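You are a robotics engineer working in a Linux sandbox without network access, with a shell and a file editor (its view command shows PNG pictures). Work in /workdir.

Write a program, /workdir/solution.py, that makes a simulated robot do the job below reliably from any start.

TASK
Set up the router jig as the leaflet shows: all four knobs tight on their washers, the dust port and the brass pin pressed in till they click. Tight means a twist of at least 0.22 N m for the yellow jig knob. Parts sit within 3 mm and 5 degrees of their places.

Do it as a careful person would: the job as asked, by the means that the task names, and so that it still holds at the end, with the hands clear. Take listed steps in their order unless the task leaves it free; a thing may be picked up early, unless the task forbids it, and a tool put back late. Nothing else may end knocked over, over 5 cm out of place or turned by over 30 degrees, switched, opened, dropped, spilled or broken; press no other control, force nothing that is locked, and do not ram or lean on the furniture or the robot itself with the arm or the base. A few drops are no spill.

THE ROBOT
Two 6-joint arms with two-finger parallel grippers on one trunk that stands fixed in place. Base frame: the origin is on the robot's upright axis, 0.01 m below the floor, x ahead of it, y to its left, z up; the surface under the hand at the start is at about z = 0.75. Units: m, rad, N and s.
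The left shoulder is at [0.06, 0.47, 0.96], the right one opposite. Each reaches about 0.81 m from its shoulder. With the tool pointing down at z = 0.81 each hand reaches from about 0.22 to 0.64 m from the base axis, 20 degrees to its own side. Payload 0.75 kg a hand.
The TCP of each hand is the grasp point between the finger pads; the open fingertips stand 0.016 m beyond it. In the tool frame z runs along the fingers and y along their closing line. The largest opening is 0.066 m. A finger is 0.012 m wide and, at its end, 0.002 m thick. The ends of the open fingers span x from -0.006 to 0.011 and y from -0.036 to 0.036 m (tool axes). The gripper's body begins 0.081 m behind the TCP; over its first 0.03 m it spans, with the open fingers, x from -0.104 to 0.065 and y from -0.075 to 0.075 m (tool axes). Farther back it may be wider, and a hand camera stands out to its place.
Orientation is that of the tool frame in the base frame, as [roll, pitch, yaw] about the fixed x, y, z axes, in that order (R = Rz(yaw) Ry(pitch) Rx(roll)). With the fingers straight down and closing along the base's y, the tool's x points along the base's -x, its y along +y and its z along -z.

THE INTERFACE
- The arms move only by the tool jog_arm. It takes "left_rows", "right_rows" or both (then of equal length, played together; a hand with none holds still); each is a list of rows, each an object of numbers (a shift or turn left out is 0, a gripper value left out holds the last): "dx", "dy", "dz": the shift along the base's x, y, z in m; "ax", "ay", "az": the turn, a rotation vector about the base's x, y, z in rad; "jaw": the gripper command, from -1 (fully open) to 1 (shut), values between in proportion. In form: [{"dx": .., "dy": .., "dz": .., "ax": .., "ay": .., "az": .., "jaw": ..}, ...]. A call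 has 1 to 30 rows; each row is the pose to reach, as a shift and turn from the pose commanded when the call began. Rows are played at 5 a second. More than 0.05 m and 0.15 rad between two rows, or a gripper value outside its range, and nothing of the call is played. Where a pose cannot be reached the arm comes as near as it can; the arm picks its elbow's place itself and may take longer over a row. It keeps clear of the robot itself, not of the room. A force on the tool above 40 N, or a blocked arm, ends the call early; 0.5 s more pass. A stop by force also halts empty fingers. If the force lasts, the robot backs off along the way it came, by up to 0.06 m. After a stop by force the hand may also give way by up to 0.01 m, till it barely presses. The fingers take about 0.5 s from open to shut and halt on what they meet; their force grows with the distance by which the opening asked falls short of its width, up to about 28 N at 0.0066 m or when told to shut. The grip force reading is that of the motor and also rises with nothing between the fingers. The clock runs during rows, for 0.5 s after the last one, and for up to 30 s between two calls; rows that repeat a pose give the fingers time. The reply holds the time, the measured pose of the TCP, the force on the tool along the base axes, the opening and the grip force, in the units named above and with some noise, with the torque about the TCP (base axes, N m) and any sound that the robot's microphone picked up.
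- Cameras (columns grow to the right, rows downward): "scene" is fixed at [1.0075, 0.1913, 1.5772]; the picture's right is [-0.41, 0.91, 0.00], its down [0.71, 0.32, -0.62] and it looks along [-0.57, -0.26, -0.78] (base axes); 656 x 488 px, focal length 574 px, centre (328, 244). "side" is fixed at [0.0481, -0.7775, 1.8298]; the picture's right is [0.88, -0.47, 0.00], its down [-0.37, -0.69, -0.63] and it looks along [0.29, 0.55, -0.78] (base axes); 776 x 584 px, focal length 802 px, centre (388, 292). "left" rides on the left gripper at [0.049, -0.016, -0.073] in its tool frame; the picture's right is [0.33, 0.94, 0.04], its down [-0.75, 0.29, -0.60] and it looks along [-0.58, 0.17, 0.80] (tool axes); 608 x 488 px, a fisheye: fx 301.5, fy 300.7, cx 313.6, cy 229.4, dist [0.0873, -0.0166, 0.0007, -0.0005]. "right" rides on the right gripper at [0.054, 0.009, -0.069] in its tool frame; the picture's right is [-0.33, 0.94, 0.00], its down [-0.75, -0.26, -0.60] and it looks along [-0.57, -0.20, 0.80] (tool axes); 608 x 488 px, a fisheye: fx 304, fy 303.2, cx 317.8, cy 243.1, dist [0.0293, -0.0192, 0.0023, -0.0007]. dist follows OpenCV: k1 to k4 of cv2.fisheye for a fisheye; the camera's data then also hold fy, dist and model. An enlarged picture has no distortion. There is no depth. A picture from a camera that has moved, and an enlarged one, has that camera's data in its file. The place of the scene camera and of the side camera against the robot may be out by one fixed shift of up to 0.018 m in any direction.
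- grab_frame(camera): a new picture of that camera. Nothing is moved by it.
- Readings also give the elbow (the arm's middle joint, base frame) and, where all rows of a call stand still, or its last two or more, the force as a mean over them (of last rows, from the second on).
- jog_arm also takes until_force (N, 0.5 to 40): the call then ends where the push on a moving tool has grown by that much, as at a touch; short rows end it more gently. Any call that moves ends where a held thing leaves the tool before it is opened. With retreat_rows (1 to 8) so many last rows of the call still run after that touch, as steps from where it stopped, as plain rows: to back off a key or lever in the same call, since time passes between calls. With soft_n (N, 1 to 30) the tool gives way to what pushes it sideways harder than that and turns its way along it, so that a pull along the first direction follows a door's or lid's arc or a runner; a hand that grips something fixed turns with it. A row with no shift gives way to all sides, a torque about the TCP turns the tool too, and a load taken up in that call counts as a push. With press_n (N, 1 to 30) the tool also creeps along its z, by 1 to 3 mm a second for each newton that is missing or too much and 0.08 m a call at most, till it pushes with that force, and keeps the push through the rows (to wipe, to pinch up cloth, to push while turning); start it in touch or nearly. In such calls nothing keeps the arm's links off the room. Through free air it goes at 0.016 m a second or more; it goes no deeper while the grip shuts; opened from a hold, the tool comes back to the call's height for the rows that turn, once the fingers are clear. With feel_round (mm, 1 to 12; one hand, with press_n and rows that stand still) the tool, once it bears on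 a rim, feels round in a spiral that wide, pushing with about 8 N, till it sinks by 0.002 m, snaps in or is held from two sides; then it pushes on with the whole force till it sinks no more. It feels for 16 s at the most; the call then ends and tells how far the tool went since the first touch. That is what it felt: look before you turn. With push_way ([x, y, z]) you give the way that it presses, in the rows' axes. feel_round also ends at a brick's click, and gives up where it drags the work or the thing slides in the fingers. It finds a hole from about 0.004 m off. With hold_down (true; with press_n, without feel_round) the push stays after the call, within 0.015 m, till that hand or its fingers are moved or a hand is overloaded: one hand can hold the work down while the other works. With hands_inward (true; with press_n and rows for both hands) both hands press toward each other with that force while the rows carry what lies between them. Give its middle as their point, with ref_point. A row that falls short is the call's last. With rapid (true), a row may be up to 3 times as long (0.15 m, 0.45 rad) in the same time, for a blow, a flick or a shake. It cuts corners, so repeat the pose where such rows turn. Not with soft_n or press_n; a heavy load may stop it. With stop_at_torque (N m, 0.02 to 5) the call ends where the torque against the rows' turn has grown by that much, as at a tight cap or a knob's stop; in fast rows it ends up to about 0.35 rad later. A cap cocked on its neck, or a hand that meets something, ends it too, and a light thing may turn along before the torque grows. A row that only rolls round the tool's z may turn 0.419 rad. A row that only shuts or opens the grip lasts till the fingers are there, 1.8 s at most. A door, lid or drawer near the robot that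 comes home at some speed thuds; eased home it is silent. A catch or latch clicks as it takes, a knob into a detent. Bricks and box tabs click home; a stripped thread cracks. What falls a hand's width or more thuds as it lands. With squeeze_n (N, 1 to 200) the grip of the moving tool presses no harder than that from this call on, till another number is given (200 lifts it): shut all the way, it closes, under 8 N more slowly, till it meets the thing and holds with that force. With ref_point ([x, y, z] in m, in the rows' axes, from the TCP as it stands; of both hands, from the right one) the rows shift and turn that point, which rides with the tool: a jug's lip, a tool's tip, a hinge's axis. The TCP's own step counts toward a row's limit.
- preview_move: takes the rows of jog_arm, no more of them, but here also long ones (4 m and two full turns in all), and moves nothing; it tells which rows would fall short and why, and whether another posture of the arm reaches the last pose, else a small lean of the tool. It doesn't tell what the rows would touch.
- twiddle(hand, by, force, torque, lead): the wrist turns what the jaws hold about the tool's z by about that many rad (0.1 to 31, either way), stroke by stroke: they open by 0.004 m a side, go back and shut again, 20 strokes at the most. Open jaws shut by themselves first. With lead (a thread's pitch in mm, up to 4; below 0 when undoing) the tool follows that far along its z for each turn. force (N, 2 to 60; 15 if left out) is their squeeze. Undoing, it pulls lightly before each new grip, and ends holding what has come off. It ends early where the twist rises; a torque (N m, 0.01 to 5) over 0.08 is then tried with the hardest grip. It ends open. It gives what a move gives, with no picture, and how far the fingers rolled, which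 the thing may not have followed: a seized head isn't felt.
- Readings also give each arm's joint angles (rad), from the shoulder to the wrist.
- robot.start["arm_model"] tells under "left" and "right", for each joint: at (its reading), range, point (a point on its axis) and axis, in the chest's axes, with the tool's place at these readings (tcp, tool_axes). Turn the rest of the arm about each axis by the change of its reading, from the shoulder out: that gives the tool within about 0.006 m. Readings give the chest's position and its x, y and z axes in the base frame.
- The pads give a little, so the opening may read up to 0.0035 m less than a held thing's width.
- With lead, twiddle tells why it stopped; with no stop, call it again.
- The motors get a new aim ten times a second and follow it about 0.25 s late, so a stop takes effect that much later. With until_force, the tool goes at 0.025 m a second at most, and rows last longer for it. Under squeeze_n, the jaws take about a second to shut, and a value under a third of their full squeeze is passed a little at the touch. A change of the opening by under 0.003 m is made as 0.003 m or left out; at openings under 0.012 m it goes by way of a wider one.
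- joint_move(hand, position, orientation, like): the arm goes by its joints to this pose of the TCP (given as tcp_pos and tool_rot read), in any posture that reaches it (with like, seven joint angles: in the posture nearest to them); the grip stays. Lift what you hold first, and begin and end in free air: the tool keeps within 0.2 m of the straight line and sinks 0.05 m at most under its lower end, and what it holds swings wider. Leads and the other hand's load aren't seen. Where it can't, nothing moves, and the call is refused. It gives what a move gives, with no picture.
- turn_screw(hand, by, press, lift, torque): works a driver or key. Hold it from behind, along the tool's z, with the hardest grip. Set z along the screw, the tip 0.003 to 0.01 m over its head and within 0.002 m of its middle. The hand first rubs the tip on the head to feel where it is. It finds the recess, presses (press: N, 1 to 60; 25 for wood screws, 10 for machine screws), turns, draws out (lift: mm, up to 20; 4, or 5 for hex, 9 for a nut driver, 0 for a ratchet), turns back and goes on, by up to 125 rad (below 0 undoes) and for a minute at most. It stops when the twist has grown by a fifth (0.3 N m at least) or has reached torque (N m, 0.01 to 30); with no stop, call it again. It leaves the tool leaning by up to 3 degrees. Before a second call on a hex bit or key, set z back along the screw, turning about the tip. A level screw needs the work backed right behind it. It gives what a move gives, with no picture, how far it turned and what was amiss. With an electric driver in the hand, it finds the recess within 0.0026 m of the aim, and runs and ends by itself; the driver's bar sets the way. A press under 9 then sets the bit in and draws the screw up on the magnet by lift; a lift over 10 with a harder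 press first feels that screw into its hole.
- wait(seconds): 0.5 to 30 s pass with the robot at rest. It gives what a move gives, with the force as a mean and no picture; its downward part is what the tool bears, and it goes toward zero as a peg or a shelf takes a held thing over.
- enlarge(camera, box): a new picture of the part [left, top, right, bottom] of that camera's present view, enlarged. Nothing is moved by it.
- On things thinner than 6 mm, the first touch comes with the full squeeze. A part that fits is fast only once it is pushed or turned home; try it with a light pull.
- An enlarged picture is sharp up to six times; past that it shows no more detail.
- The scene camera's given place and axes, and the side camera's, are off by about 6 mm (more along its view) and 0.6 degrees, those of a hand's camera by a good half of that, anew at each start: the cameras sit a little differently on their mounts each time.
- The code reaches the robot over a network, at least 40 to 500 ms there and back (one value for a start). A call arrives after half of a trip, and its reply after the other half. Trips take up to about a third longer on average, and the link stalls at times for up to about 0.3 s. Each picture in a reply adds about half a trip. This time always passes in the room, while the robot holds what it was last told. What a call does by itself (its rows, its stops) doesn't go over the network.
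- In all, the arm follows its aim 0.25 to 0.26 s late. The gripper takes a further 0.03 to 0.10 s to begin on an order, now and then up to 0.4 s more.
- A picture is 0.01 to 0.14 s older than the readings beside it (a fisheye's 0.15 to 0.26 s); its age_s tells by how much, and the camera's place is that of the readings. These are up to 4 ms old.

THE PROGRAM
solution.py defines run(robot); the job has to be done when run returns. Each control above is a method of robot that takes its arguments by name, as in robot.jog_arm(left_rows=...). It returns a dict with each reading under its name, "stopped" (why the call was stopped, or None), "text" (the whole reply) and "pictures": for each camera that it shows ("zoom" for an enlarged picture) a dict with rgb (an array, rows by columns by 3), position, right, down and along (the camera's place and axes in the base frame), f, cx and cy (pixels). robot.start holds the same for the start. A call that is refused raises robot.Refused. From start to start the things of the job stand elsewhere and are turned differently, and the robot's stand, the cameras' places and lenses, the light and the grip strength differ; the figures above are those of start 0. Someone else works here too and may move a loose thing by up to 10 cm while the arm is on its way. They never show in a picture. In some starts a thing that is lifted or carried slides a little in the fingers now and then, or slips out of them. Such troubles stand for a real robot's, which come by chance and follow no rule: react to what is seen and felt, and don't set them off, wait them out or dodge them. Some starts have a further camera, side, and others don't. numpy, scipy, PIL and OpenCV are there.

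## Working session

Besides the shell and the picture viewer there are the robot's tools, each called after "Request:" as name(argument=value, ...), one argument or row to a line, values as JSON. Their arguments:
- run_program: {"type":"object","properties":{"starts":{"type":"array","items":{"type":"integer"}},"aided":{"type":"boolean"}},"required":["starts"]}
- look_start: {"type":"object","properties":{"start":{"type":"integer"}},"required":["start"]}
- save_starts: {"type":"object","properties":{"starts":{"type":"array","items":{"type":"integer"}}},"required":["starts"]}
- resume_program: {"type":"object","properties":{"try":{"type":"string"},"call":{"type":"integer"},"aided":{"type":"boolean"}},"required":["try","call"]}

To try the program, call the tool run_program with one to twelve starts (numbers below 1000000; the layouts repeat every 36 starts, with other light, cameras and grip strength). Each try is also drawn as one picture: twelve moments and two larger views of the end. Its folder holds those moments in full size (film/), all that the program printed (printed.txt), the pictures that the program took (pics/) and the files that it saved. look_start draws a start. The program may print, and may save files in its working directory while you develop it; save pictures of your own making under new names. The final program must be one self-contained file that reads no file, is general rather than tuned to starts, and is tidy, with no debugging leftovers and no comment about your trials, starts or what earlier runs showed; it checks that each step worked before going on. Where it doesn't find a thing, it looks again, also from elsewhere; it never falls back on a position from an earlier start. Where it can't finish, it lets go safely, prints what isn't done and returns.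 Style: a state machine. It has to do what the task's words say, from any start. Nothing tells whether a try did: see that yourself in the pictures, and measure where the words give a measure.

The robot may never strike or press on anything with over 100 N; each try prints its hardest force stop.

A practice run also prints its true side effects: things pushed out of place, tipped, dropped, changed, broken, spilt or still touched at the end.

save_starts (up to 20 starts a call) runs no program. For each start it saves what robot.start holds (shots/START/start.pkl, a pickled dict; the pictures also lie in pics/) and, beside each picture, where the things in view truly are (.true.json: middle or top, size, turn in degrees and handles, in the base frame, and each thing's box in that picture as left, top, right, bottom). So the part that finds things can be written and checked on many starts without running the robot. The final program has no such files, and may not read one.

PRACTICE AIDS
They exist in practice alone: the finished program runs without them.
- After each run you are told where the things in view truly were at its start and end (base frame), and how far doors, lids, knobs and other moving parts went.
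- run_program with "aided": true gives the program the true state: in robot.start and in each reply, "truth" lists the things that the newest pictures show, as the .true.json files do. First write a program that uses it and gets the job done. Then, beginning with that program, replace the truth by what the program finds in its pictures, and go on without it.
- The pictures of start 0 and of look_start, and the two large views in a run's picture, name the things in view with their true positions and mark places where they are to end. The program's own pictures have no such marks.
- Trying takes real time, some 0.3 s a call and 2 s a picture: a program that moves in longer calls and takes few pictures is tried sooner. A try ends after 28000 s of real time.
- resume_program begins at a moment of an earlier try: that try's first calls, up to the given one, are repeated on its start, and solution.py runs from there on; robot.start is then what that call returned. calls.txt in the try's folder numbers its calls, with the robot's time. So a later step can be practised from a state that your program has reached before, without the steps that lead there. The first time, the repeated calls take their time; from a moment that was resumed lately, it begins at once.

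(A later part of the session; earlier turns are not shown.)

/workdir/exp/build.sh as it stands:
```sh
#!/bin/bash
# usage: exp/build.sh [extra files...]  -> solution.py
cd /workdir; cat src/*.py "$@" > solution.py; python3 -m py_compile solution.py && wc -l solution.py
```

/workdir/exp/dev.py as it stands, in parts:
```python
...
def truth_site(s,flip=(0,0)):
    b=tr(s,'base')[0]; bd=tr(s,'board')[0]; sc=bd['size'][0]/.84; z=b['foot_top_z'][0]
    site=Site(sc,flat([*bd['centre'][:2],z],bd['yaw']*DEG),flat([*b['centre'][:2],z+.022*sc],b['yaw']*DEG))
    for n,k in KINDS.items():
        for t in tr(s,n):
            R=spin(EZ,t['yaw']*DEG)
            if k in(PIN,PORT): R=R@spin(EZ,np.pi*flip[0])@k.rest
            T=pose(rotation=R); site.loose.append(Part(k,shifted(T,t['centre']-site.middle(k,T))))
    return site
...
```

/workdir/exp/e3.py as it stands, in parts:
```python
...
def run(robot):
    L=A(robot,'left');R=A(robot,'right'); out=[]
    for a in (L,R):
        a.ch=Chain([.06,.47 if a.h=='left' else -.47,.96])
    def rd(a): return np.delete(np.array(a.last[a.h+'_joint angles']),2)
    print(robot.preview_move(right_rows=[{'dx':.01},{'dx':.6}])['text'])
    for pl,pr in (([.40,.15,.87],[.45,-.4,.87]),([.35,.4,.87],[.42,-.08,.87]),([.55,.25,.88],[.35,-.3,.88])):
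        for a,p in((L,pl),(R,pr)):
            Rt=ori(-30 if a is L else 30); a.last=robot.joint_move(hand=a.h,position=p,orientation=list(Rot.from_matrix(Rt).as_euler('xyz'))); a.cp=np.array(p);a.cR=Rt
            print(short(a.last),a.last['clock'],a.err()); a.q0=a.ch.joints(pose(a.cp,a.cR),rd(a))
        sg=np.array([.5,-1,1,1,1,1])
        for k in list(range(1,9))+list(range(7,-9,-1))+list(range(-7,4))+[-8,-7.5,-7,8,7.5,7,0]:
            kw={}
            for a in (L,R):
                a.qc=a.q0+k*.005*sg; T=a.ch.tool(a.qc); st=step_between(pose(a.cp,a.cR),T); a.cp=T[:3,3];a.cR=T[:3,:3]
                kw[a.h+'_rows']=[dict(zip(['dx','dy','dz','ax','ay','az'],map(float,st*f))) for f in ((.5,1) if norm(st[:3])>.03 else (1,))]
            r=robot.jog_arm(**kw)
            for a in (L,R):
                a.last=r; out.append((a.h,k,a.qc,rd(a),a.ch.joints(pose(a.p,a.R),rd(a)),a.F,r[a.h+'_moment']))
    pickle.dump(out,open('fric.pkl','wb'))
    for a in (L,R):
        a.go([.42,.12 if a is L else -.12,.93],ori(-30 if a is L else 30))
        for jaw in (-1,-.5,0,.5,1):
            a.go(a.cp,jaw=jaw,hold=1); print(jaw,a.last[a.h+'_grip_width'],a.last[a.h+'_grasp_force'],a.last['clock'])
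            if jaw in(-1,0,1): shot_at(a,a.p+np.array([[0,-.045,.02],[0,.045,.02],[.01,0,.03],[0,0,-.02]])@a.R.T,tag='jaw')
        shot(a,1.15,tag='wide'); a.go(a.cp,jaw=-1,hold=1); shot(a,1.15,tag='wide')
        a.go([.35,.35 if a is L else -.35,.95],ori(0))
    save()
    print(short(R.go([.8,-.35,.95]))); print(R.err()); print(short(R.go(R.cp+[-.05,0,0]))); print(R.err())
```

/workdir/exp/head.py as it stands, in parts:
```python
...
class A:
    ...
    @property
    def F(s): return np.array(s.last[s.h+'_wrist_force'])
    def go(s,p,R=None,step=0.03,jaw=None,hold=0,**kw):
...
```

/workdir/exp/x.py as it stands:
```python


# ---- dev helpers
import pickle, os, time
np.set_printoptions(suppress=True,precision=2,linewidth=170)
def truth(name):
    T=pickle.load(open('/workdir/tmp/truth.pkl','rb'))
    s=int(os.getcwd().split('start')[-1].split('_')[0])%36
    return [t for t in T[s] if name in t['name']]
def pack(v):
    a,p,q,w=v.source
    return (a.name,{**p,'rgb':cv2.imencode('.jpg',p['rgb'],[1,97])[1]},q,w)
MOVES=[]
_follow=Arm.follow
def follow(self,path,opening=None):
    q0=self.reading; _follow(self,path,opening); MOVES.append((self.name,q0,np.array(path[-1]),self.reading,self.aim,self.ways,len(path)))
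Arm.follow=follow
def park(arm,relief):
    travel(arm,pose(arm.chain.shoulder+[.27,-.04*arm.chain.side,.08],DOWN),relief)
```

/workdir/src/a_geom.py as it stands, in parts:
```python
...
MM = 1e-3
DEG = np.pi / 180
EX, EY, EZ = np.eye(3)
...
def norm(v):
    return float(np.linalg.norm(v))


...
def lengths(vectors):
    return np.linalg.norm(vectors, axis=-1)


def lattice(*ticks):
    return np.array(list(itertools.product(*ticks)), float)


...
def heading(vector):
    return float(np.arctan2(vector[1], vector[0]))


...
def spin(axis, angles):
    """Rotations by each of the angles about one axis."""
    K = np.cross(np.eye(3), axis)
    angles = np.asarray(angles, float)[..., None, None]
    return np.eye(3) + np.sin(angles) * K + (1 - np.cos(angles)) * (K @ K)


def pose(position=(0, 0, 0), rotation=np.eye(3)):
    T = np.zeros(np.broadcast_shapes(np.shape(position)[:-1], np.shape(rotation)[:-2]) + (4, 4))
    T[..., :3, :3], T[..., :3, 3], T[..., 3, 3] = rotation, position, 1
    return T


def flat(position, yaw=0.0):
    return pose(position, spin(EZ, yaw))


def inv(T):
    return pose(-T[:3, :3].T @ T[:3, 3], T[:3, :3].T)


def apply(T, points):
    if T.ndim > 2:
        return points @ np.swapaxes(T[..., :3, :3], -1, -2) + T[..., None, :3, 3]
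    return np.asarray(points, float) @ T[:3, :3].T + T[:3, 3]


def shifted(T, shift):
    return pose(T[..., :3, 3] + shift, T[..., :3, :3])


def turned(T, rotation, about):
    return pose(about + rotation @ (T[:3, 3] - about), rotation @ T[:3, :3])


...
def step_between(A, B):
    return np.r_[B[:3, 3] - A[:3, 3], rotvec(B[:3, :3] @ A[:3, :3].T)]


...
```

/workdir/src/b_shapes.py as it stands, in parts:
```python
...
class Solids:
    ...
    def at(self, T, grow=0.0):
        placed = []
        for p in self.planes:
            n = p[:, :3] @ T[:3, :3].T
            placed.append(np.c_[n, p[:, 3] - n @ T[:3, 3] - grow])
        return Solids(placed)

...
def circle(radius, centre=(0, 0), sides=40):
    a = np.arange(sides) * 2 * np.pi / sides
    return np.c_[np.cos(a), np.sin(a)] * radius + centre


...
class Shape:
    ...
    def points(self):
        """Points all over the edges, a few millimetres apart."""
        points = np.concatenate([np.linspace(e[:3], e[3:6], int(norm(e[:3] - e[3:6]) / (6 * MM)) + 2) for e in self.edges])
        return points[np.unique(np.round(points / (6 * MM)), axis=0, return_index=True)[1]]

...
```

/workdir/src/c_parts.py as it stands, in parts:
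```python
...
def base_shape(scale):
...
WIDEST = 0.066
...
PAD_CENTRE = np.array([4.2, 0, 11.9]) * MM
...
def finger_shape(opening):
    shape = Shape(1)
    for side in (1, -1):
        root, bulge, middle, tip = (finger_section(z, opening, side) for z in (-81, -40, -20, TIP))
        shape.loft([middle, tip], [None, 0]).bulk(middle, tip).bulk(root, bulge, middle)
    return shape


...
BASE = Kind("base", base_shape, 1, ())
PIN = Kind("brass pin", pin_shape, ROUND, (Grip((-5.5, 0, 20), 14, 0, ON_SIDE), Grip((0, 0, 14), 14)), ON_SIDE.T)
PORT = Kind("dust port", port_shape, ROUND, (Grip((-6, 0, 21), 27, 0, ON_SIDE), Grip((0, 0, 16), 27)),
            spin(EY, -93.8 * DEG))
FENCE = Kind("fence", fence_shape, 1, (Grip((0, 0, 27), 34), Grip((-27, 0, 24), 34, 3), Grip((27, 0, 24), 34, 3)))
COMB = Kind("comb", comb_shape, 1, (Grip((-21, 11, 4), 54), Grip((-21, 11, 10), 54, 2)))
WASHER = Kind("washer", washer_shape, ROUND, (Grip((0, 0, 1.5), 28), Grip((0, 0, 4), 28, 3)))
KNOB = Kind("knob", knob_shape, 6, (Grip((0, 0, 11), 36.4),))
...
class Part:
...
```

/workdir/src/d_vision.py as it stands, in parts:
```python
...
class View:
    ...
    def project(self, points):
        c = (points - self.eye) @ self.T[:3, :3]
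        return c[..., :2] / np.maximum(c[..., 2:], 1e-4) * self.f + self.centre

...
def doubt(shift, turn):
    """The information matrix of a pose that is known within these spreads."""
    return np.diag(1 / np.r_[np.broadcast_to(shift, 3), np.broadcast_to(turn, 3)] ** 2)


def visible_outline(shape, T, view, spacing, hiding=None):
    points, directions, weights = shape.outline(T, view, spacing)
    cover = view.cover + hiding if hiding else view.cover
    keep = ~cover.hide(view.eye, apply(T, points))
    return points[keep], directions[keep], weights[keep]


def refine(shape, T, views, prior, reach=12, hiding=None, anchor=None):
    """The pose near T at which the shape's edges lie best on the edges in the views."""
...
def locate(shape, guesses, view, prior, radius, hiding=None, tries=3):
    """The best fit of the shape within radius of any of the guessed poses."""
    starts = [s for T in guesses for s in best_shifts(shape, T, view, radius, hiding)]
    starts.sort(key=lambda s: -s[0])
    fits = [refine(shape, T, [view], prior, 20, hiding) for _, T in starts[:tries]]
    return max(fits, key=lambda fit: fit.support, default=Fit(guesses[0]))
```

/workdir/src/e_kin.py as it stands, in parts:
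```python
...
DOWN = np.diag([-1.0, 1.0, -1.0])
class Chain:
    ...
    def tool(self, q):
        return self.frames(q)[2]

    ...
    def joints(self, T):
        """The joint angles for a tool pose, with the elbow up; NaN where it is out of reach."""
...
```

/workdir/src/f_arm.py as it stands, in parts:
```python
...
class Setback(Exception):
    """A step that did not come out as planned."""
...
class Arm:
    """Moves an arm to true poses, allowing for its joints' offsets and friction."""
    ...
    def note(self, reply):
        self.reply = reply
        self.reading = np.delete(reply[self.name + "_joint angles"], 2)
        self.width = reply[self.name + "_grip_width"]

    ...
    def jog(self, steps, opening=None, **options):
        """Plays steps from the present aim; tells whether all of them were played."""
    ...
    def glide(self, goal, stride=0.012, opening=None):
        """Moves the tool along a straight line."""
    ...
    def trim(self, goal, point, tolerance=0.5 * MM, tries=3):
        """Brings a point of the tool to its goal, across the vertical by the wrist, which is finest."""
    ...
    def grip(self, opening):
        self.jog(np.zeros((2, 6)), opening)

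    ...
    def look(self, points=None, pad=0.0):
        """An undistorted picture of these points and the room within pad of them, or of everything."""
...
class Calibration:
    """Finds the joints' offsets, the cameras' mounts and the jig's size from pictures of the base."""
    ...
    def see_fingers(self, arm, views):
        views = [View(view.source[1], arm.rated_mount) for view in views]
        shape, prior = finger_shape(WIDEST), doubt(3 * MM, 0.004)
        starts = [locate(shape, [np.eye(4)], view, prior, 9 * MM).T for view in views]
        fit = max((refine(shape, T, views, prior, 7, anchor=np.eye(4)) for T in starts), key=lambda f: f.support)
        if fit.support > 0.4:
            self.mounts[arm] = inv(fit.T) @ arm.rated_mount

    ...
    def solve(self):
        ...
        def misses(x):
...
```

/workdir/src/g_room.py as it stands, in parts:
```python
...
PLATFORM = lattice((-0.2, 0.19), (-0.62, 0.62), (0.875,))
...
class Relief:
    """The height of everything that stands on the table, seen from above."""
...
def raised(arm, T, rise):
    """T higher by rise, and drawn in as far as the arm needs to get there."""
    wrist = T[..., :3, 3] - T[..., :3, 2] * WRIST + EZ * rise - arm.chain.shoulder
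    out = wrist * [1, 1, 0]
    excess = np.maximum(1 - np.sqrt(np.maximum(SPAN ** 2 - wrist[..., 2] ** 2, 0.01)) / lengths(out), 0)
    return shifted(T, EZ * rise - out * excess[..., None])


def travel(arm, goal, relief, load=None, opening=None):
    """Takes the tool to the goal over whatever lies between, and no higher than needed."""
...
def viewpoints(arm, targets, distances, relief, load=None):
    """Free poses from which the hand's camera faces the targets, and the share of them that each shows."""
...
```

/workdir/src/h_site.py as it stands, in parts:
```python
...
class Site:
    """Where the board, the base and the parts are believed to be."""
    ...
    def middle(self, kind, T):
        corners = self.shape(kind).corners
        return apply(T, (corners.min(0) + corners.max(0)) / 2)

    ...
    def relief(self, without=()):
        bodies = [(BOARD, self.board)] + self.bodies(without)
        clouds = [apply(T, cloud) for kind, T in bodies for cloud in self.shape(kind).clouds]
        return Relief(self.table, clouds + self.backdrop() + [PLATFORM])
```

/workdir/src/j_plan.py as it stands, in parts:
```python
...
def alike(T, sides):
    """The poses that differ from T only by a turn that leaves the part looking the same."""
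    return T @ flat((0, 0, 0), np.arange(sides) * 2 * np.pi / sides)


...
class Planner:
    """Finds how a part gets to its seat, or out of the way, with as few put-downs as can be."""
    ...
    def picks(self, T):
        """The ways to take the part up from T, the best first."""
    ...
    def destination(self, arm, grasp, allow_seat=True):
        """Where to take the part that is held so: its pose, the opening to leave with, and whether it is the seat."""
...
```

```bash
cd /workdir && cat > src/l_hands.py <<'E'


# ---------------------------------------------------------------- handling the parts

HOVER = 0.03


class Hands:
    """What the arms can do on the site."""

    def __init__(self, arms, site):
        self.arms, self.site = arms, site
        self.arm = None
        self.part = self.grasp = None

    def park(self, arm, relief):
        travel(arm, pose(arm.chain.shoulder + [0.27, -0.04 * arm.chain.side, 0.1], DOWN), relief, opening=WIDEST)

    def use(self, arm):
        """Makes this the working arm; the other one goes out of its way."""
        if self.arm not in (None, arm):
            self.park(self.arm, self.site.relief())
        self.arm = arm

    @property
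    def held_pose(self):
        return self.arm.tool @ inv(self.grasp)

    def in_the_way(self, without=()):
        """What may hide something from the working arm's camera."""
        solids = self.site.solids([*without, self.part])
        if self.part and self.part not in without:
            solids += self.site.shape(self.part.kind).solids.at(self.held_pose, 1.5 * MM)
        return solids

    def go(self, goal, opening=None):
        load = apply(inv(self.grasp), self.site.shape(self.part.kind).points) if self.part else None
        travel(self.arm, goal, self.site.relief(without=[self.part]), load, opening)

    # ------------------------------------------------------------ seeing

    def see(self, kind, T, radius, prior, without=()):
        """Where a part that is expected near T is, by a new picture; None if it doesn't show there."""
        shape, hiding = self.site.shape(kind), self.in_the_way(without)
        view = self.arm.look(apply(T, shape.points), radius + 3 * MM)
        fit = refine(shape, T, [view], prior, 20, hiding)
        if fit.support < 0.7:
            fit = max(fit, locate(shape, [T], view, prior, radius, hiding), key=lambda f: f.support)
        trace("see", kind.name, view, shape, T, fit, hiding)
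        return fit.T if fit.support > 0.45 else None

    def see_base(self):
        """Measures the base anew, as the working arm has it now."""
        site = self.site
        hiding = self.in_the_way([BASE])
        for seat in site.seats:
            if seat.part:
                hiding += site.shape(seat.kind).solids.at(site.goal(seat), 1.2 * MM)
        shape, prior = site.shape(BASE), doubt([5 * MM, 5 * MM, 2 * MM], [0.003, 0.003, 0.03])
        view = self.arm.look(apply(site.base, shape.points), 5 * MM)
        fit = refine(shape, site.base, [view], prior, 20, hiding)
        trace("see", "base", view, shape, site.base, fit, hiding)
        return fit.T if fit.support > 0.5 and fit.points > 40 else None

    def see_held(self):
        """Measures how the part lies in the fingers."""
        kind = self.part.kind
        T = self.see(kind, self.held_pose, 5 * MM, doubt(3 * MM, 0.1), without=[self.part])
        if T is None:
            raise Setback(f"the {kind.name} doesn't show in the fingers")
        self.grasp = inv(T) @ self.arm.tool

    # ------------------------------------------------------------ taking and putting down

    def pick(self, part, move):
        arm, kind = move.arm, part.kind
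        self.use(arm)
        self.go(raised(arm, move.T @ move.grasp, HOVER), move.opening)
        T = self.see(kind, move.T, 8 * MM, doubt([6 * MM, 6 * MM, 2 * MM], [0.05, 0.05, 0.15]), without=[part])
        if T is None:
            raise Setback(f"the {kind.name} is not where it was")
        part.T = T
        goal = T @ move.grasp
        arm.glide(shifted(goal, EZ * 12 * MM))
        arm.trim(shifted(goal, EZ * 12 * MM), PAD_CENTRE, 0.8 * MM, 2)
        arm.glide(goal, 4 * MM)
        arm.trim(goal, PAD_CENTRE, 0.7 * MM, 2)
        trace("grip at", step_between(arm.tool, goal))
        arm.grip(0)
        trace("width", arm.width, move.width, arm.reply[arm.name + "_grasp_force"])
        if not -5 * MM < arm.width - move.width < 7 * MM:
            arm.grip(move.opening)
            arm.glide(raised(arm, arm.tool, HOVER))
            raise Setback(f"the fingers missed the {kind.name}")
        self.part, self.grasp = part, inv(T) @ arm.tool
        arm.glide(raised(arm, arm.tool, HOVER), 6 * MM)
        self.see_held()

    def release(self, opening, rise=HOVER):
        arm = self.arm
        arm.grip(opening)
        self.part.T, self.part = self.held_pose, None
        arm.glide(raised(arm, arm.tool, rise), 8 * MM)

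    def put(self, T, opening):
        """Sets the held part down on the board."""
        arm = self.arm
        self.go(raised(arm, T @ self.grasp, 0.02))
        self.see_held()
        arm.glide(shifted(T @ self.grasp, EZ * 8 * MM))
        arm.glide(shifted(T @ self.grasp, -EZ * MM), 3 * MM)
        trace("put at", step_between(self.held_pose, T))
        part = self.part
        self.release(opening)
        part.T = T

    def line_up(self, seat, goal):
        """Brings the held part just over its guide; gives the tool's pose with the part seated."""
        arm, site = self.arm, self.site
        on_base, depth = inv(site.base) @ goal, seat.depth * site.unit
        self.go(raised(arm, goal @ self.grasp, depth + 0.016))
        self.see_held()
        for gap, tolerance in ((9 * MM, 0.8 * MM), (4.5 * MM, 0.35 * MM)):
            base = self.see_base()
            if base is None:
                raise Setback("the base is not where it was")
            seated = base @ on_base @ self.grasp
            above = shifted(seated, EZ * (depth + gap))
            arm.glide(above, 4 * MM)
            arm.trim(above, inv(self.grasp)[:3, 3], tolerance)
            trace("above", step_between(self.held_pose, above @ inv(self.grasp)))
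        site.base = flat(np.r_[base[:2, 3], site.base[2, 3]], heading(base[:, 0]))
        return seated
E
cat >> exp/x.py <<'E'
NPIC=[0]
def trace(tag,*a):
    if tag=='see':
        name,view,shape,T,fit,hiding=a; NPIC[0]+=1
        print(f'  see#{NPIC[0]} {name} sup={fit.support:.2f} n={fit.points} d={step_between(T,fit.T)*1e3}')
        img=view.rgb.copy()
        for u in view.project(apply(fit.T,visible_outline(shape,fit.T,view,7,hiding)[0])): cv2.circle(img,(int(u[0]*16),int(u[1]*16)),16,(255,0,255),-1,cv2.LINE_AA,4)
        cv2.imwrite(f'see{NPIC[0]:03d}.jpg',img[...,::-1])
    else: print(' ',tag,*[x*1e3 if isinstance(x,np.ndarray) else round(x,4) if isinstance(x,float) else x for x in a])
KINDS={'pin':PIN,'port':PORT,'fence':FENCE,'comb':COMB,'washer':WASHER,'knob':KNOB}
def quick_setup(robot):
    "calibrate (truth gives first guesses), parts refined in the views"
    arms=[Arm(robot,n) for n in('left','right')]; cal=Calibration(arms)
    sky=Relief(0.88,[PLATFORM]); b=truth('base')[0]
    B=flat([*b['centre'][:2],b['foot_top_z'][0]+.021],b['yaw']*DEG); cal.places=[np.r_[B[:3,3],b['yaw']*DEG]]
    for a in arms: park(a,sky)
    for a in arms:
        P=apply(B,lattice(np.linspace(-.15,.15,5),(-.08,0,.08),(0,.03)))
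        tools,shown=viewpoints(a,P,[.22,.28,.34],sky); tools=tools[shown>.8*shown.max()]; Q=a.joints(tools)
        W=np.array([3,3,3,1.5,1.5,1]); got=[a.reading]; pick=[]; wide=[]
        for k in range(7):
            i=np.min([lengths((Q-g)*W) for g in got],0).argmax(); got.append(Q[i]); pick.append(i)
        while pick:
            i=min(pick,key=lambda i:np.abs(Q[i]-a.reading).max()); pick.remove(i)
            travel(a,tools[i],sky); v=a.look(P,.03)
            f=locate(base_shape(cal.scale),[B],v,doubt(.02,.1),.04); f=refine(base_shape(cal.scale),f.T,[v],doubt(.02,.1),12)
            if f.support>.65: cal.see_base(v,f.T)
            if len(wide)<2: wide.append(a.look(apply(a.tool,finger_shape(WIDEST).clouds[0].tolist()+finger_shape(WIDEST).clouds[2].tolist()),.01))
        cal.see_fingers(a,wide); park(a,sky)
    cal.solve(); print('cal',len(cal.sightings),cal.scale,cal.misses.std(),len(cal.mounts),(cal.places[0]-np.r_[B[:3,3],b['yaw']*DEG])*1e3)
    sc=cal.scale; W=cal.base@inv(B); bd=truth('board')[0]
    site=Site(sc,W@flat([*bd['centre'][:2],B[2,3]-.022*sc],bd['yaw']*DEG),cal.base)
    for n,k in KINDS.items():
        for t in truth(n):
            R=spin(EZ,t['yaw']*DEG)
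            if k in(PIN,PORT): R=R@k.rest
            T=pose(rotation=R); site.loose.append(Part(k,W@shifted(T,t['centre']-site.middle(k,T))))
    return arms,site
def confirm(h,part,arm):
    site=h.site; h.use(arm); sh=site.shape(part.kind); P=apply(part.T,sh.points[::6])
    tools,shown=viewpoints(arm,P,[.24 if part.kind is FENCE else .15],site.relief())
    h.go(tools[(-shown*4+.3*np.abs(arm.joints(tools)-arm.reading).max(1)).argmin()],WIDEST)
    v=arm.look(P,.03); c=site.middle(part.kind,part.T); n=2 if part.kind in(FENCE,COMB) else 24
    G=[turned(part.T,spin(EZ,k*2*np.pi/n),c) for k in range(1 if part.kind is WASHER else 4 if part.kind is KNOB else n)]
    f=locate(sh,G,v,doubt([.01,.01,.003],[.05,.05,.2]),.02,tries=6); trace('see',part.kind.name,v,sh,part.T,f,None); part.T=f.T
def bring(h,seat,part):
    for hop in range(4):
        pl=Planner(h.site,h.arms,part,seat); m=pl.picks(part.T)[0]; print('PICK',part.kind.name,m.arm.name,round(m.cost,1),'lean',np.degrees(np.arccos(-(m.T@m.grasp)[2,2])).round())
        h.pick(part,m); T,opening,final=pl.destination(m.arm,h.grasp)
        if final: return h.line_up(seat,T),opening
        h.put(T,opening)
def state(h,seated,tag=''):
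    a=h.arm; r=a.reply; print('  ',tag,'gap',step_between(seated,a.tool)*1e3,'F',r[a.name+'_wrist_force'],'M',r[a.name+'_moment'],'w',a.width,r['stopped'],[l for l in r['text'].split('\n') if 'sound' in l or 'heard' in l or 'click' in l])
def done(h,seat,opening,rise=HOVER):
    p=h.part; h.release(opening,rise); h.site.loose.remove(p); seat.part=p
    h.see(seat.kind,h.site.goal(seat) if seat.kind is not KNOB else p.T,.008,doubt(.005,.1),without=[seat,BASE])
def descend(h,seat,seated,steps,extra=0.):
    d=seat.depth*h.site.unit
    for z in steps: h.arm.glide(shifted(seated,EZ*z),.003); state(h,seated,f'z={z*1e3:.1f}')
E
cat > exp/e5.py <<'E'
def run(robot):
  try:
    s=int(os.getcwd().split('start')[-1].split('_')[0])%36
    arms,site=quick_setup(robot); h=Hands(arms,site); L,R=arms; S=site.seats
    def get(k,i): return [p for p in site.loose if p.kind is k][i]
    def near(k,arm): return min([p for p in site.loose if p.kind is k],key=lambda p:abs(norm(p.T[:2,3]-arm.chain.shoulder[:2])-.45))
    def plain(seat,part,arm):
        confirm(h,part,arm); seated,o=bring(h,seat,part); d=seat.depth*site.unit
        descend(h,seat,seated,[d-.005,d/2,-.001]); done(h,seat,o,max(HOVER,d))
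    def press(seat,part):
        confirm(h,part,L); seated,o=bring(h,seat,part); a=h.arm
        descend(h,seat,seated,[.007,.003,-.001])
        for n in (5,10,15,20,25):
            a.jog(np.zeros((8,6)),press_n=n,push_way=[0,0,-1]); state(h,seated,f'press {n}'); print(a.reply['text'][-400:] if n==5 else '')
            if 'click' in a.reply['text']: break
        done(h,seat,o)
    def knob(seat,part):
        confirm(h,part,R); seated,o=bring(h,seat,part); a=h.arm; d=seat.depth*site.unit
        descend(h,seat,seated,[d,d-.003,d-.006,d-.01])
        for i in range(5):
            a.note(robot.twiddle(hand=a.name,by=12.,torque=.3,lead=1.25,force=15)); a.aim=None; state(h,seated,'twiddle'); print(a.reply['text'][-500:] if i==0 else a.reply['text'][-250:])
            G=alike(a.tool@inv(h.grasp),24)[:4]; v=a.look(apply(G[0],site.shape(KNOB).points),.008); f=locate(site.shape(KNOB),G,v,doubt(.004,.1),.006); trace('see','knob',v,site.shape(KNOB),site.goal(seat),f,None)
        done(h,seat,o)
    if s==9:
        plain(S[3],near(COMB,L),L); plain(S[7],near(WASHER,R),R); knob(S[11],near(KNOB,R))
    if s==0: press(S[0],get(PIN,0))
    if s==26:
        plain(S[1],get(FENCE,0),L); plain(S[5],near(WASHER,R),R); knob(S[9],near(KNOB,R)); press(S[2],get(PORT,0))
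  finally: pickle.dump(MOVES,open('moves.pkl','wb'))
E
exp/build.sh exp/x.py exp/e5.py
```

```text
1461 solution.py
```

Request:
run_program(
  starts=[0,9,26],
  aided=true,
)

```text
start 0: the program crashed; ended at 127 s after 51 calls; force stops 0; side effects: none; picture: runs/008_start0/film.png
truly, at the start (base frame, m): router jig base middle [0.492, -0.027, 0.799], turned -95.0 degrees; beech jig fence middle [0.345, 0.025, 0.778], turned -88.0 degrees; red feather comb middle [0.602, 0.259, 0.767], turned -141.0 degrees; red feather comb middle [0.409, 0.227, 0.767], turned 50.0 degrees; thick nylon washer middle [0.568, -0.207, 0.763], turned -71.0 degrees; thick nylon washer middle [0.255, -0.225, 0.754], turned -123.0 degrees; thick nylon washer middle [0.634, -0.077, 0.754], turned 143.0 degrees; thick nylon washer middle [0.322, -0.361, 0.763], turned 116.0 degrees; yellow jig knob middle [0.514, -0.353, 0.77], turned -177.0 degrees; yellow jig knob middle [0.597, -0.388, 0.76], turned 30.0 degrees; yellow jig knob middle [0.384, -0.254, 0.77], turned -170.0 degrees; yellow jig knob middle [0.461, -0.231, 0.77], turned 97.0 degrees; dust port middle [0.493, 0.358, 0.772], turned 10.0 degrees; brass starting pin middle [0.313, 0.233, 0.765], turned 108.0 degrees; router jig parts board middle [0.441, -0.023, 0.76], turned -95.0 degrees
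truly, at the end (base frame, m): router jig base middle [0.492, -0.027, 0.799], turned -95.0 degrees; beech jig fence middle [0.345, 0.025, 0.778], turned -88.0 degrees; red feather comb middle [0.602, 0.259, 0.767], turned -141.0 degrees; red feather comb middle [0.409, 0.227, 0.767], turned 50.0 degrees; thick nylon washer middle [0.568, -0.207, 0.763], turned -71.0 degrees; thick nylon washer middle [0.255, -0.225, 0.754], turned -123.0 degrees; thick nylon washer middle [0.634, -0.077, 0.754], turned 143.0 degrees; thick nylon washer middle [0.322, -0.361, 0.763], turned 116.0 degrees; yellow jig knob middle [0.514, -0.353, 0.77], turned -177.0 degrees; yellow jig knob middle [0.597, -0.388, 0.76], turned 30.0 degrees; yellow jig knob middle [0.384, -0.254, 0.77], turned -170.0 degrees; yellow jig knob middle [0.461, -0.231, 0.77], turned 97.0 degrees; dust port middle [0.493, 0.358, 0.772], turned 10.0 degrees; brass starting pin middle [0.313, 0.233, 0.765], turned 108.0 degrees; router jig parts board middle [0.441, -0.023, 0.76], turned -95.0 degrees
cal 14 0.927367160289766 1.3026910942724241 2 [5.59 1.62 0.2  9.11]
  see#1 brass pin sup=0.73 n=176 d=[   11.33    -3.14    -6.23   -11.18     8.   -1576.64]
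Traceback (most recent call last):
  File "solution.py", line 1458, in run
    if s==0: press(S[0],get(PIN,0))
             ~~~~~^^^^^^^^^^^^^^^^^
  File "solution.py", line 1443, in press
    confirm(h,part,L); seated,o=bring(h,seat,part); a=h.arm
                                ~~~~~^^^^^^^^^^^^^
  File "solution.py", line 1421, in bring
    pl=Planner(h.site,h.arms,part,seat); m=pl.picks(part.T)[0]; print('PICK',part.kind.name,m.arm.name,round(m.cost,1),'lean',np.degrees(np.arccos(-(m.T@m.grasp)[2,2])).round())
                                           ~~~~~~~~~~~~~~~~^^^
IndexError: list index out of range

start 9: the program ran to its end; ended at 429 s after 153 calls; force stops 0; side effects: none; picture: runs/008_start9/film.png
truly, at the start (base frame, m): router jig base middle [0.47, 0.045, 0.789], turned -102.0 degrees; beech jig fence middle [0.286, -0.087, 0.766], turned 90.0 degrees; red feather comb middle [0.538, 0.417, 0.755], turned 122.0 degrees; red feather comb middle [0.553, 0.309, 0.755], turned -123.0 degrees; thick nylon washer middle [0.491, -0.359, 0.751], turned 130.0 degrees; thick nylon washer middle [0.307, -0.374, 0.751], turned -39.0 degrees; thick nylon washer middle [0.578, -0.055, 0.751], turned -124.0 degrees; thick nylon washer middle [0.331, -0.108, 0.751], turned -10.0 degrees; yellow jig knob middle [0.55, -0.334, 0.758], turned 131.0 degrees; yellow jig knob middle [0.607, -0.159, 0.748], turned -50.0 degrees; yellow jig knob middle [0.299, -0.279, 0.758], turned 76.0 degrees; yellow jig knob middle [0.578, -0.276, 0.758], turned -174.0 degrees; dust port middle [0.312, 0.213, 0.761], turned 177.0 degrees; brass starting pin middle [0.36, 0.253, 0.753], turned 10.0 degrees; router jig parts board middle [0.428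, 0.024, 0.747], turned -90.0 degrees
truly, at the end (base frame, m): router jig base middle [0.469, 0.044, 0.789], turned -102.0 degrees; beech jig fence middle [0.286, -0.087, 0.766], turned 90.0 degrees; red feather comb middle [0.43, -0.014, 0.78], turned -102.0 degrees; red feather comb middle [0.553, 0.309, 0.755], turned -123.0 degrees; thick nylon washer middle [0.491, -0.359, 0.751], turned 130.0 degrees; thick nylon washer middle [0.307, -0.374, 0.751], turned -39.0 degrees; thick nylon washer middle [0.578, -0.055, 0.751], turned -124.0 degrees; thick nylon washer middle [0.415, -0.032, 0.793], turned -121.0 degrees; yellow jig knob middle [0.414, -0.032, 0.815], turned -106.0 degrees; yellow jig knob middle [0.607, -0.159, 0.748], turned -50.0 degrees; yellow jig knob middle [0.299, -0.279, 0.758], turned 76.0 degrees; yellow jig knob middle [0.578, -0.276, 0.758], turned -174.0 degrees; dust port middle [0.312, 0.213, 0.761], turned 177.0 degrees; brass starting pin middle [0.36, 0.253, 0.753], turned 10.0 degrees; router jig parts board middle [0.428, 0.024, 0.747], turned -90.0 degrees; router jig leaflet middle [0.778, -0.164, 0.872], turned -95.0 degrees
wrist_force: [4.5, 6.7, 0.9]
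right_moment: [-0.41, -0.07, 0.04]
right_grip_width: 0.0401
right_grasp_force: 12.2
right_joint angles: [0.892, 0.901, 0.0, 0.885, -0.002, 1.365, 3.061]
right_elbow: [0.2309, -0.2581, 1.099]
chest position: [0.0002, 0.0001, 0.96]
chest axes: [[1.0, 0.0, 0.0], [0.0, 1.0, 0.0], [0.0, 0.0, 1.0]]
fingers rolled: 2.67
strokes: 5
stopped: the arm has no room for the strokes
  see#21 knob sup=0.75 n=406 d=[  0.59  -0.57   5.77   7.58  -6.13 -28.84]
   twiddle gap [   -2.43    -3.92    10.7    -11.22   -12.88 -2676.1 ] F [2.6, 3.2, -0.3] M [-0.05, -0.01, 0.07] w 0.0401 the arm has no room for the strokes []
0, 0.887, -0.005, 1.361, 2.724]
right_elbow: [0.2309, -0.2581, 1.099]
chest position: [0.0002, 0.0001, 0.96]
chest axes: [[1.0, 0.0, 0.0], [0.0, 1.0, 0.0], [0.0, 0.0, 1.0]]
fingers rolled: 0.384
strokes: 3
stopped: the arm has no room for the strokes
  see#22 knob sup=0.73 n=372 d=[ -0.03   0.15   5.89  11.07  -5.27 595.26]
   twiddle gap [   -1.92    -4.32    10.71   -25.4     -1.68 -3022.06] F [2.8, 6.1, 0.8] M [-0.35, -0.22, 0.0] w 0.0351 the arm has no room for the strokes []
0, 0.887, 0.009, 1.361, 3.061]
right_elbow: [0.2322, -0.2591, 1.0988]
chest position: [0.0002, 0.0001, 0.96]
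chest axes: [[1.0, 0.0, 0.0], [0.0, 1.0, 0.0], [0.0, 0.0, 1.0]]
fingers rolled: 0.052
strokes: 3
stopped: the arm has no room for the strokes
  see#23 knob sup=0.77 n=329 d=[   0.6    -0.28    5.96   10.88   -3.44 -446.67]
   twiddle gap [   -3.16    -6.04     9.3    -43.36    -3.59 -3023.59] F [-7.0, -6.8, -0.1] M [0.13, -0.19, 0.02] w 0.0356 the arm has no room for the strokes []
0, 0.892, 0.017, 1.365, 3.058]
right_elbow: [0.2322, -0.2591, 1.0988]
chest position: [0.0002, 0.0001, 0.96]
chest axes: [[1.0, 0.0, 0.0], [0.0, 1.0, 0.0], [0.0, 0.0, 1.0]]
fingers rolled: 0.052
strokes: 3
stopped: the arm has no room for the strokes
  see#24 knob sup=0.75 n=354 d=[  0.21  -0.75   5.66   6.86  -6.69 570.75]
   twiddle gap [   -2.18    -3.34    17.1    -28.64     9.59 -2684.2 ] F [0.6, 0.0, 1.0] M [0.1, -0.02, 0.05] w 0.0351 the arm has no room for the strokes []
.0, 0.873, 0.016, 1.379, 2.721]
right_elbow: [0.2319, -0.2601, 1.101]
chest position: [0.0002, 0.0001, 0.96]
chest axes: [[1.0, 0.0, 0.0], [0.0, 1.0, 0.0], [0.0, 0.0, 1.0]]
fingers rolled: 1.466
strokes: 4
stopped: the arm has no room for the strokes
  see#25 knob sup=0.43 n=324 d=[  0.16  -0.53   8.05 -40.22   9.35 -56.23]
  see#26 knob sup=0.79 n=385 d=[ -0.95  -3.98 -11.65  10.03 -26.23  -2.07]

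start 26: the program crashed; ended at 577 s after 187 calls; force stops 0; side effects: rjig port is still touched; picture: runs/008_start26/film.png
truly, at the start (base frame, m): router jig base middle [0.472, -0.172, 0.801], turned -112.0 degrees; beech jig fence middle [0.305, -0.111, 0.778], turned -86.0 degrees; red feather comb middle [0.619, 0.054, 0.767], turned -104.0 degrees; red feather comb middle [0.351, 0.166, 0.767], turned -103.0 degrees; thick nylon washer middle [0.523, -0.416, 0.763], turned 46.0 degrees; thick nylon washer middle [0.51, -0.542, 0.763], turned -50.0 degrees; thick nylon washer middle [0.618, -0.254, 0.753], turned 108.0 degrees; thick nylon washer middle [0.274, -0.355, 0.763], turned -70.0 degrees; yellow jig knob middle [0.377, -0.523, 0.77], turned -49.0 degrees; yellow jig knob middle [0.444, -0.367, 0.77], turned -134.0 degrees; yellow jig knob middle [0.284, -0.51, 0.77], turned -163.0 degrees; yellow jig knob middle [0.358, -0.412, 0.77], turned -6.0 degrees; dust port middle [0.48, 0.255, 0.773], turned -160.0 degrees; brass starting pin middle [0.592, 0.183, 0.765], turned 126.0 degrees; router jig parts board middle [0.431, -0.156, 0.759], turned -96.0 degrees
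truly, at the end (base frame, m): router jig base middle [0.473, -0.173, 0.801], turned -111.0 degrees; beech jig fence middle [0.524, -0.193, 0.803], turned -112.0 degrees; red feather comb middle [0.619, 0.054, 0.767], turned -104.0 degrees; red feather comb middle [0.351, 0.166, 0.767], turned -103.0 degrees; thick nylon washer middle [0.523, -0.416, 0.763], turned 46.0 degrees; thick nylon washer middle [0.532, -0.28, 0.772], turned -116.0 degrees; thick nylon washer middle [0.618, -0.254, 0.753], turned 108.0 degrees; thick nylon washer middle [0.274, -0.355, 0.763], turned -70.0 degrees; yellow jig knob middle [0.377, -0.523, 0.77], turned -49.0 degrees; yellow jig knob middle [0.484, -0.295, 0.845], turned -5.0 degrees; yellow jig knob middle [0.284, -0.51, 0.77], turned -163.0 degrees; yellow jig knob middle [0.358, -0.412, 0.77], turned -6.0 degrees; dust port middle [0.524, -0.193, 0.86], turned 138.0 degrees; brass starting pin middle [0.591, 0.183, 0.765], turned 175.0 degrees; router jig parts board middle [0.431, -0.156, 0.759], turned -96.0 degrees; router jig leaflet middle [0.767, -0.306, 0.876], turned -103.0 degrees
fingers rolled: 6.981
strokes: 4
stopped: the grip shut on nothing
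  see#24 knob sup=0.39 n=270 d=[  -1.85   -2.56   10.58   33.24  -28.32 2967.99]
   twiddle gap [ -0.58  -4.05  16.13  18.08  34.9  533.47] F [2.1, 0.9, 0.7] M [-0.08, 0.03, 0.01] w 0.0 the jaws are shut, and hold nothing []
, 0.0, 1.513, 0.042, 1.171, -0.476]
right_elbow: [0.24, -0.4011, 1.1981]
chest position: [0.0, 0.0001, 0.9601]
chest axes: [[1.0, 0.0, 0.0], [0.0, 1.0, 0.0], [0.0, 0.0, 1.0]]
fingers rolled: 0.0
strokes: 0
stopped: the jaws are shut, and hold nothing
  see#25 knob sup=0.39 n=269 d=[  -1.82   -2.54   10.52   35.1   -29.51 2967.  ]
  see#26 knob sup=0.37 n=422 d=[-2.9   3.33 -9.63  7.15 79.89 18.88]
  see#27 dust port sup=0.87 n=193 d=[  20.73    3.25   -6.99   -4.01   30.38 3111.94]
PICK dust port left 8.6 lean 1.0
  see#28 dust port sup=0.76 n=376 d=[ 0.19  0.03 -0.55 18.46 -1.51  4.43]
  grip at [-1.78 -1.28  1.45 -3.45  3.38 -7.3 ]
  width 0.0239 0.0269 33.0
  see#29 dust port sup=0.78 n=171 d=[ -0.13   1.41  -0.08 -35.77  18.38  -1.97]
  see#30 dust port sup=0.79 n=172 d=[ 0.01  0.15 -0.16 13.55  7.1   2.72]
  put at [-0.3  -0.34  0.58 -0.64  3.77  2.39]
PICK dust port right 2.0 lean 39.0
  see#31 dust port sup=0.83 n=312 d=[ 3.45 -0.33 -5.69 -7.02 11.29 -7.79]
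  grip at [-0.01 -0.47 -0.17 -5.45  0.58  2.16]
  width 0.0242 0.0269 33.6
  see#32 dust port sup=0.87 n=289 d=[-0.31 -0.27  1.62 21.84  1.43 17.56]
  see#33 dust port sup=0.93 n=287 d=[ 0.09  0.04 -0.04  1.25 -2.01 -4.66]
  see#34 base sup=0.98 n=33 d=[ 1.41 -1.54  0.45  0.09  0.31  1.85]
Traceback (most recent call last):
  File "solution.py", line 1460, in run
    plain(S[1],get(FENCE,0),L); plain(S[5],near(WASHER,R),R); knob(S[9],near(KNOB,R)); press(S[2],get(PORT,0))
                                                                                       ~~~~~^^^^^^^^^^^^^^^^^^
  File "solution.py", line 1443, in press
    confirm(h,part,L); seated,o=bring(h,seat,part); a=h.arm
                                ~~~~~^^^^^^^^^^^^^
  File "solution.py", line 1423, in bring
    if final: return h.line_up(seat,T),opening
                     ~~~~~~~~~^^^^^^^^
  File "solution.py", line 1347, in line_up
    raise Setback("the base is not where it was")
<run_path>.Setback: the base is not where it was
```

```bash
cd /workdir; wc -l src/*.py exp/*.py; ls runs
```

```text
  118 src/a_geom.py
  137 src/b_shapes.py
  193 src/c_parts.py
  183 src/d_vision.py
   49 src/e_kin.py
  230 src/f_arm.py
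  111 src/g_room.py
   55 src/h_site.py
  145 src/j_plan.py
  133 src/l_hands.py
   60 exp/dev.py
   19 exp/e1.py
   37 exp/e2.py
   30 exp/e3.py
   32 exp/e4.py
   29 exp/e5.py
   24 exp/fitbase.py
   42 exp/fitfinger.py
   54 exp/fitparts.py
   20 exp/fr.py
   70 exp/head.py
   13 exp/kin.py
   26 exp/kin2.py
   18 exp/lay.py
   12 exp/m.py
   78 exp/x.py
 1918 total
003_start0
004_start0
005_start0
005_start11
006_start0
006_start11
006_start20
006_start9
007_start0
007_start5
008_start0
008_start26
008_start9
```

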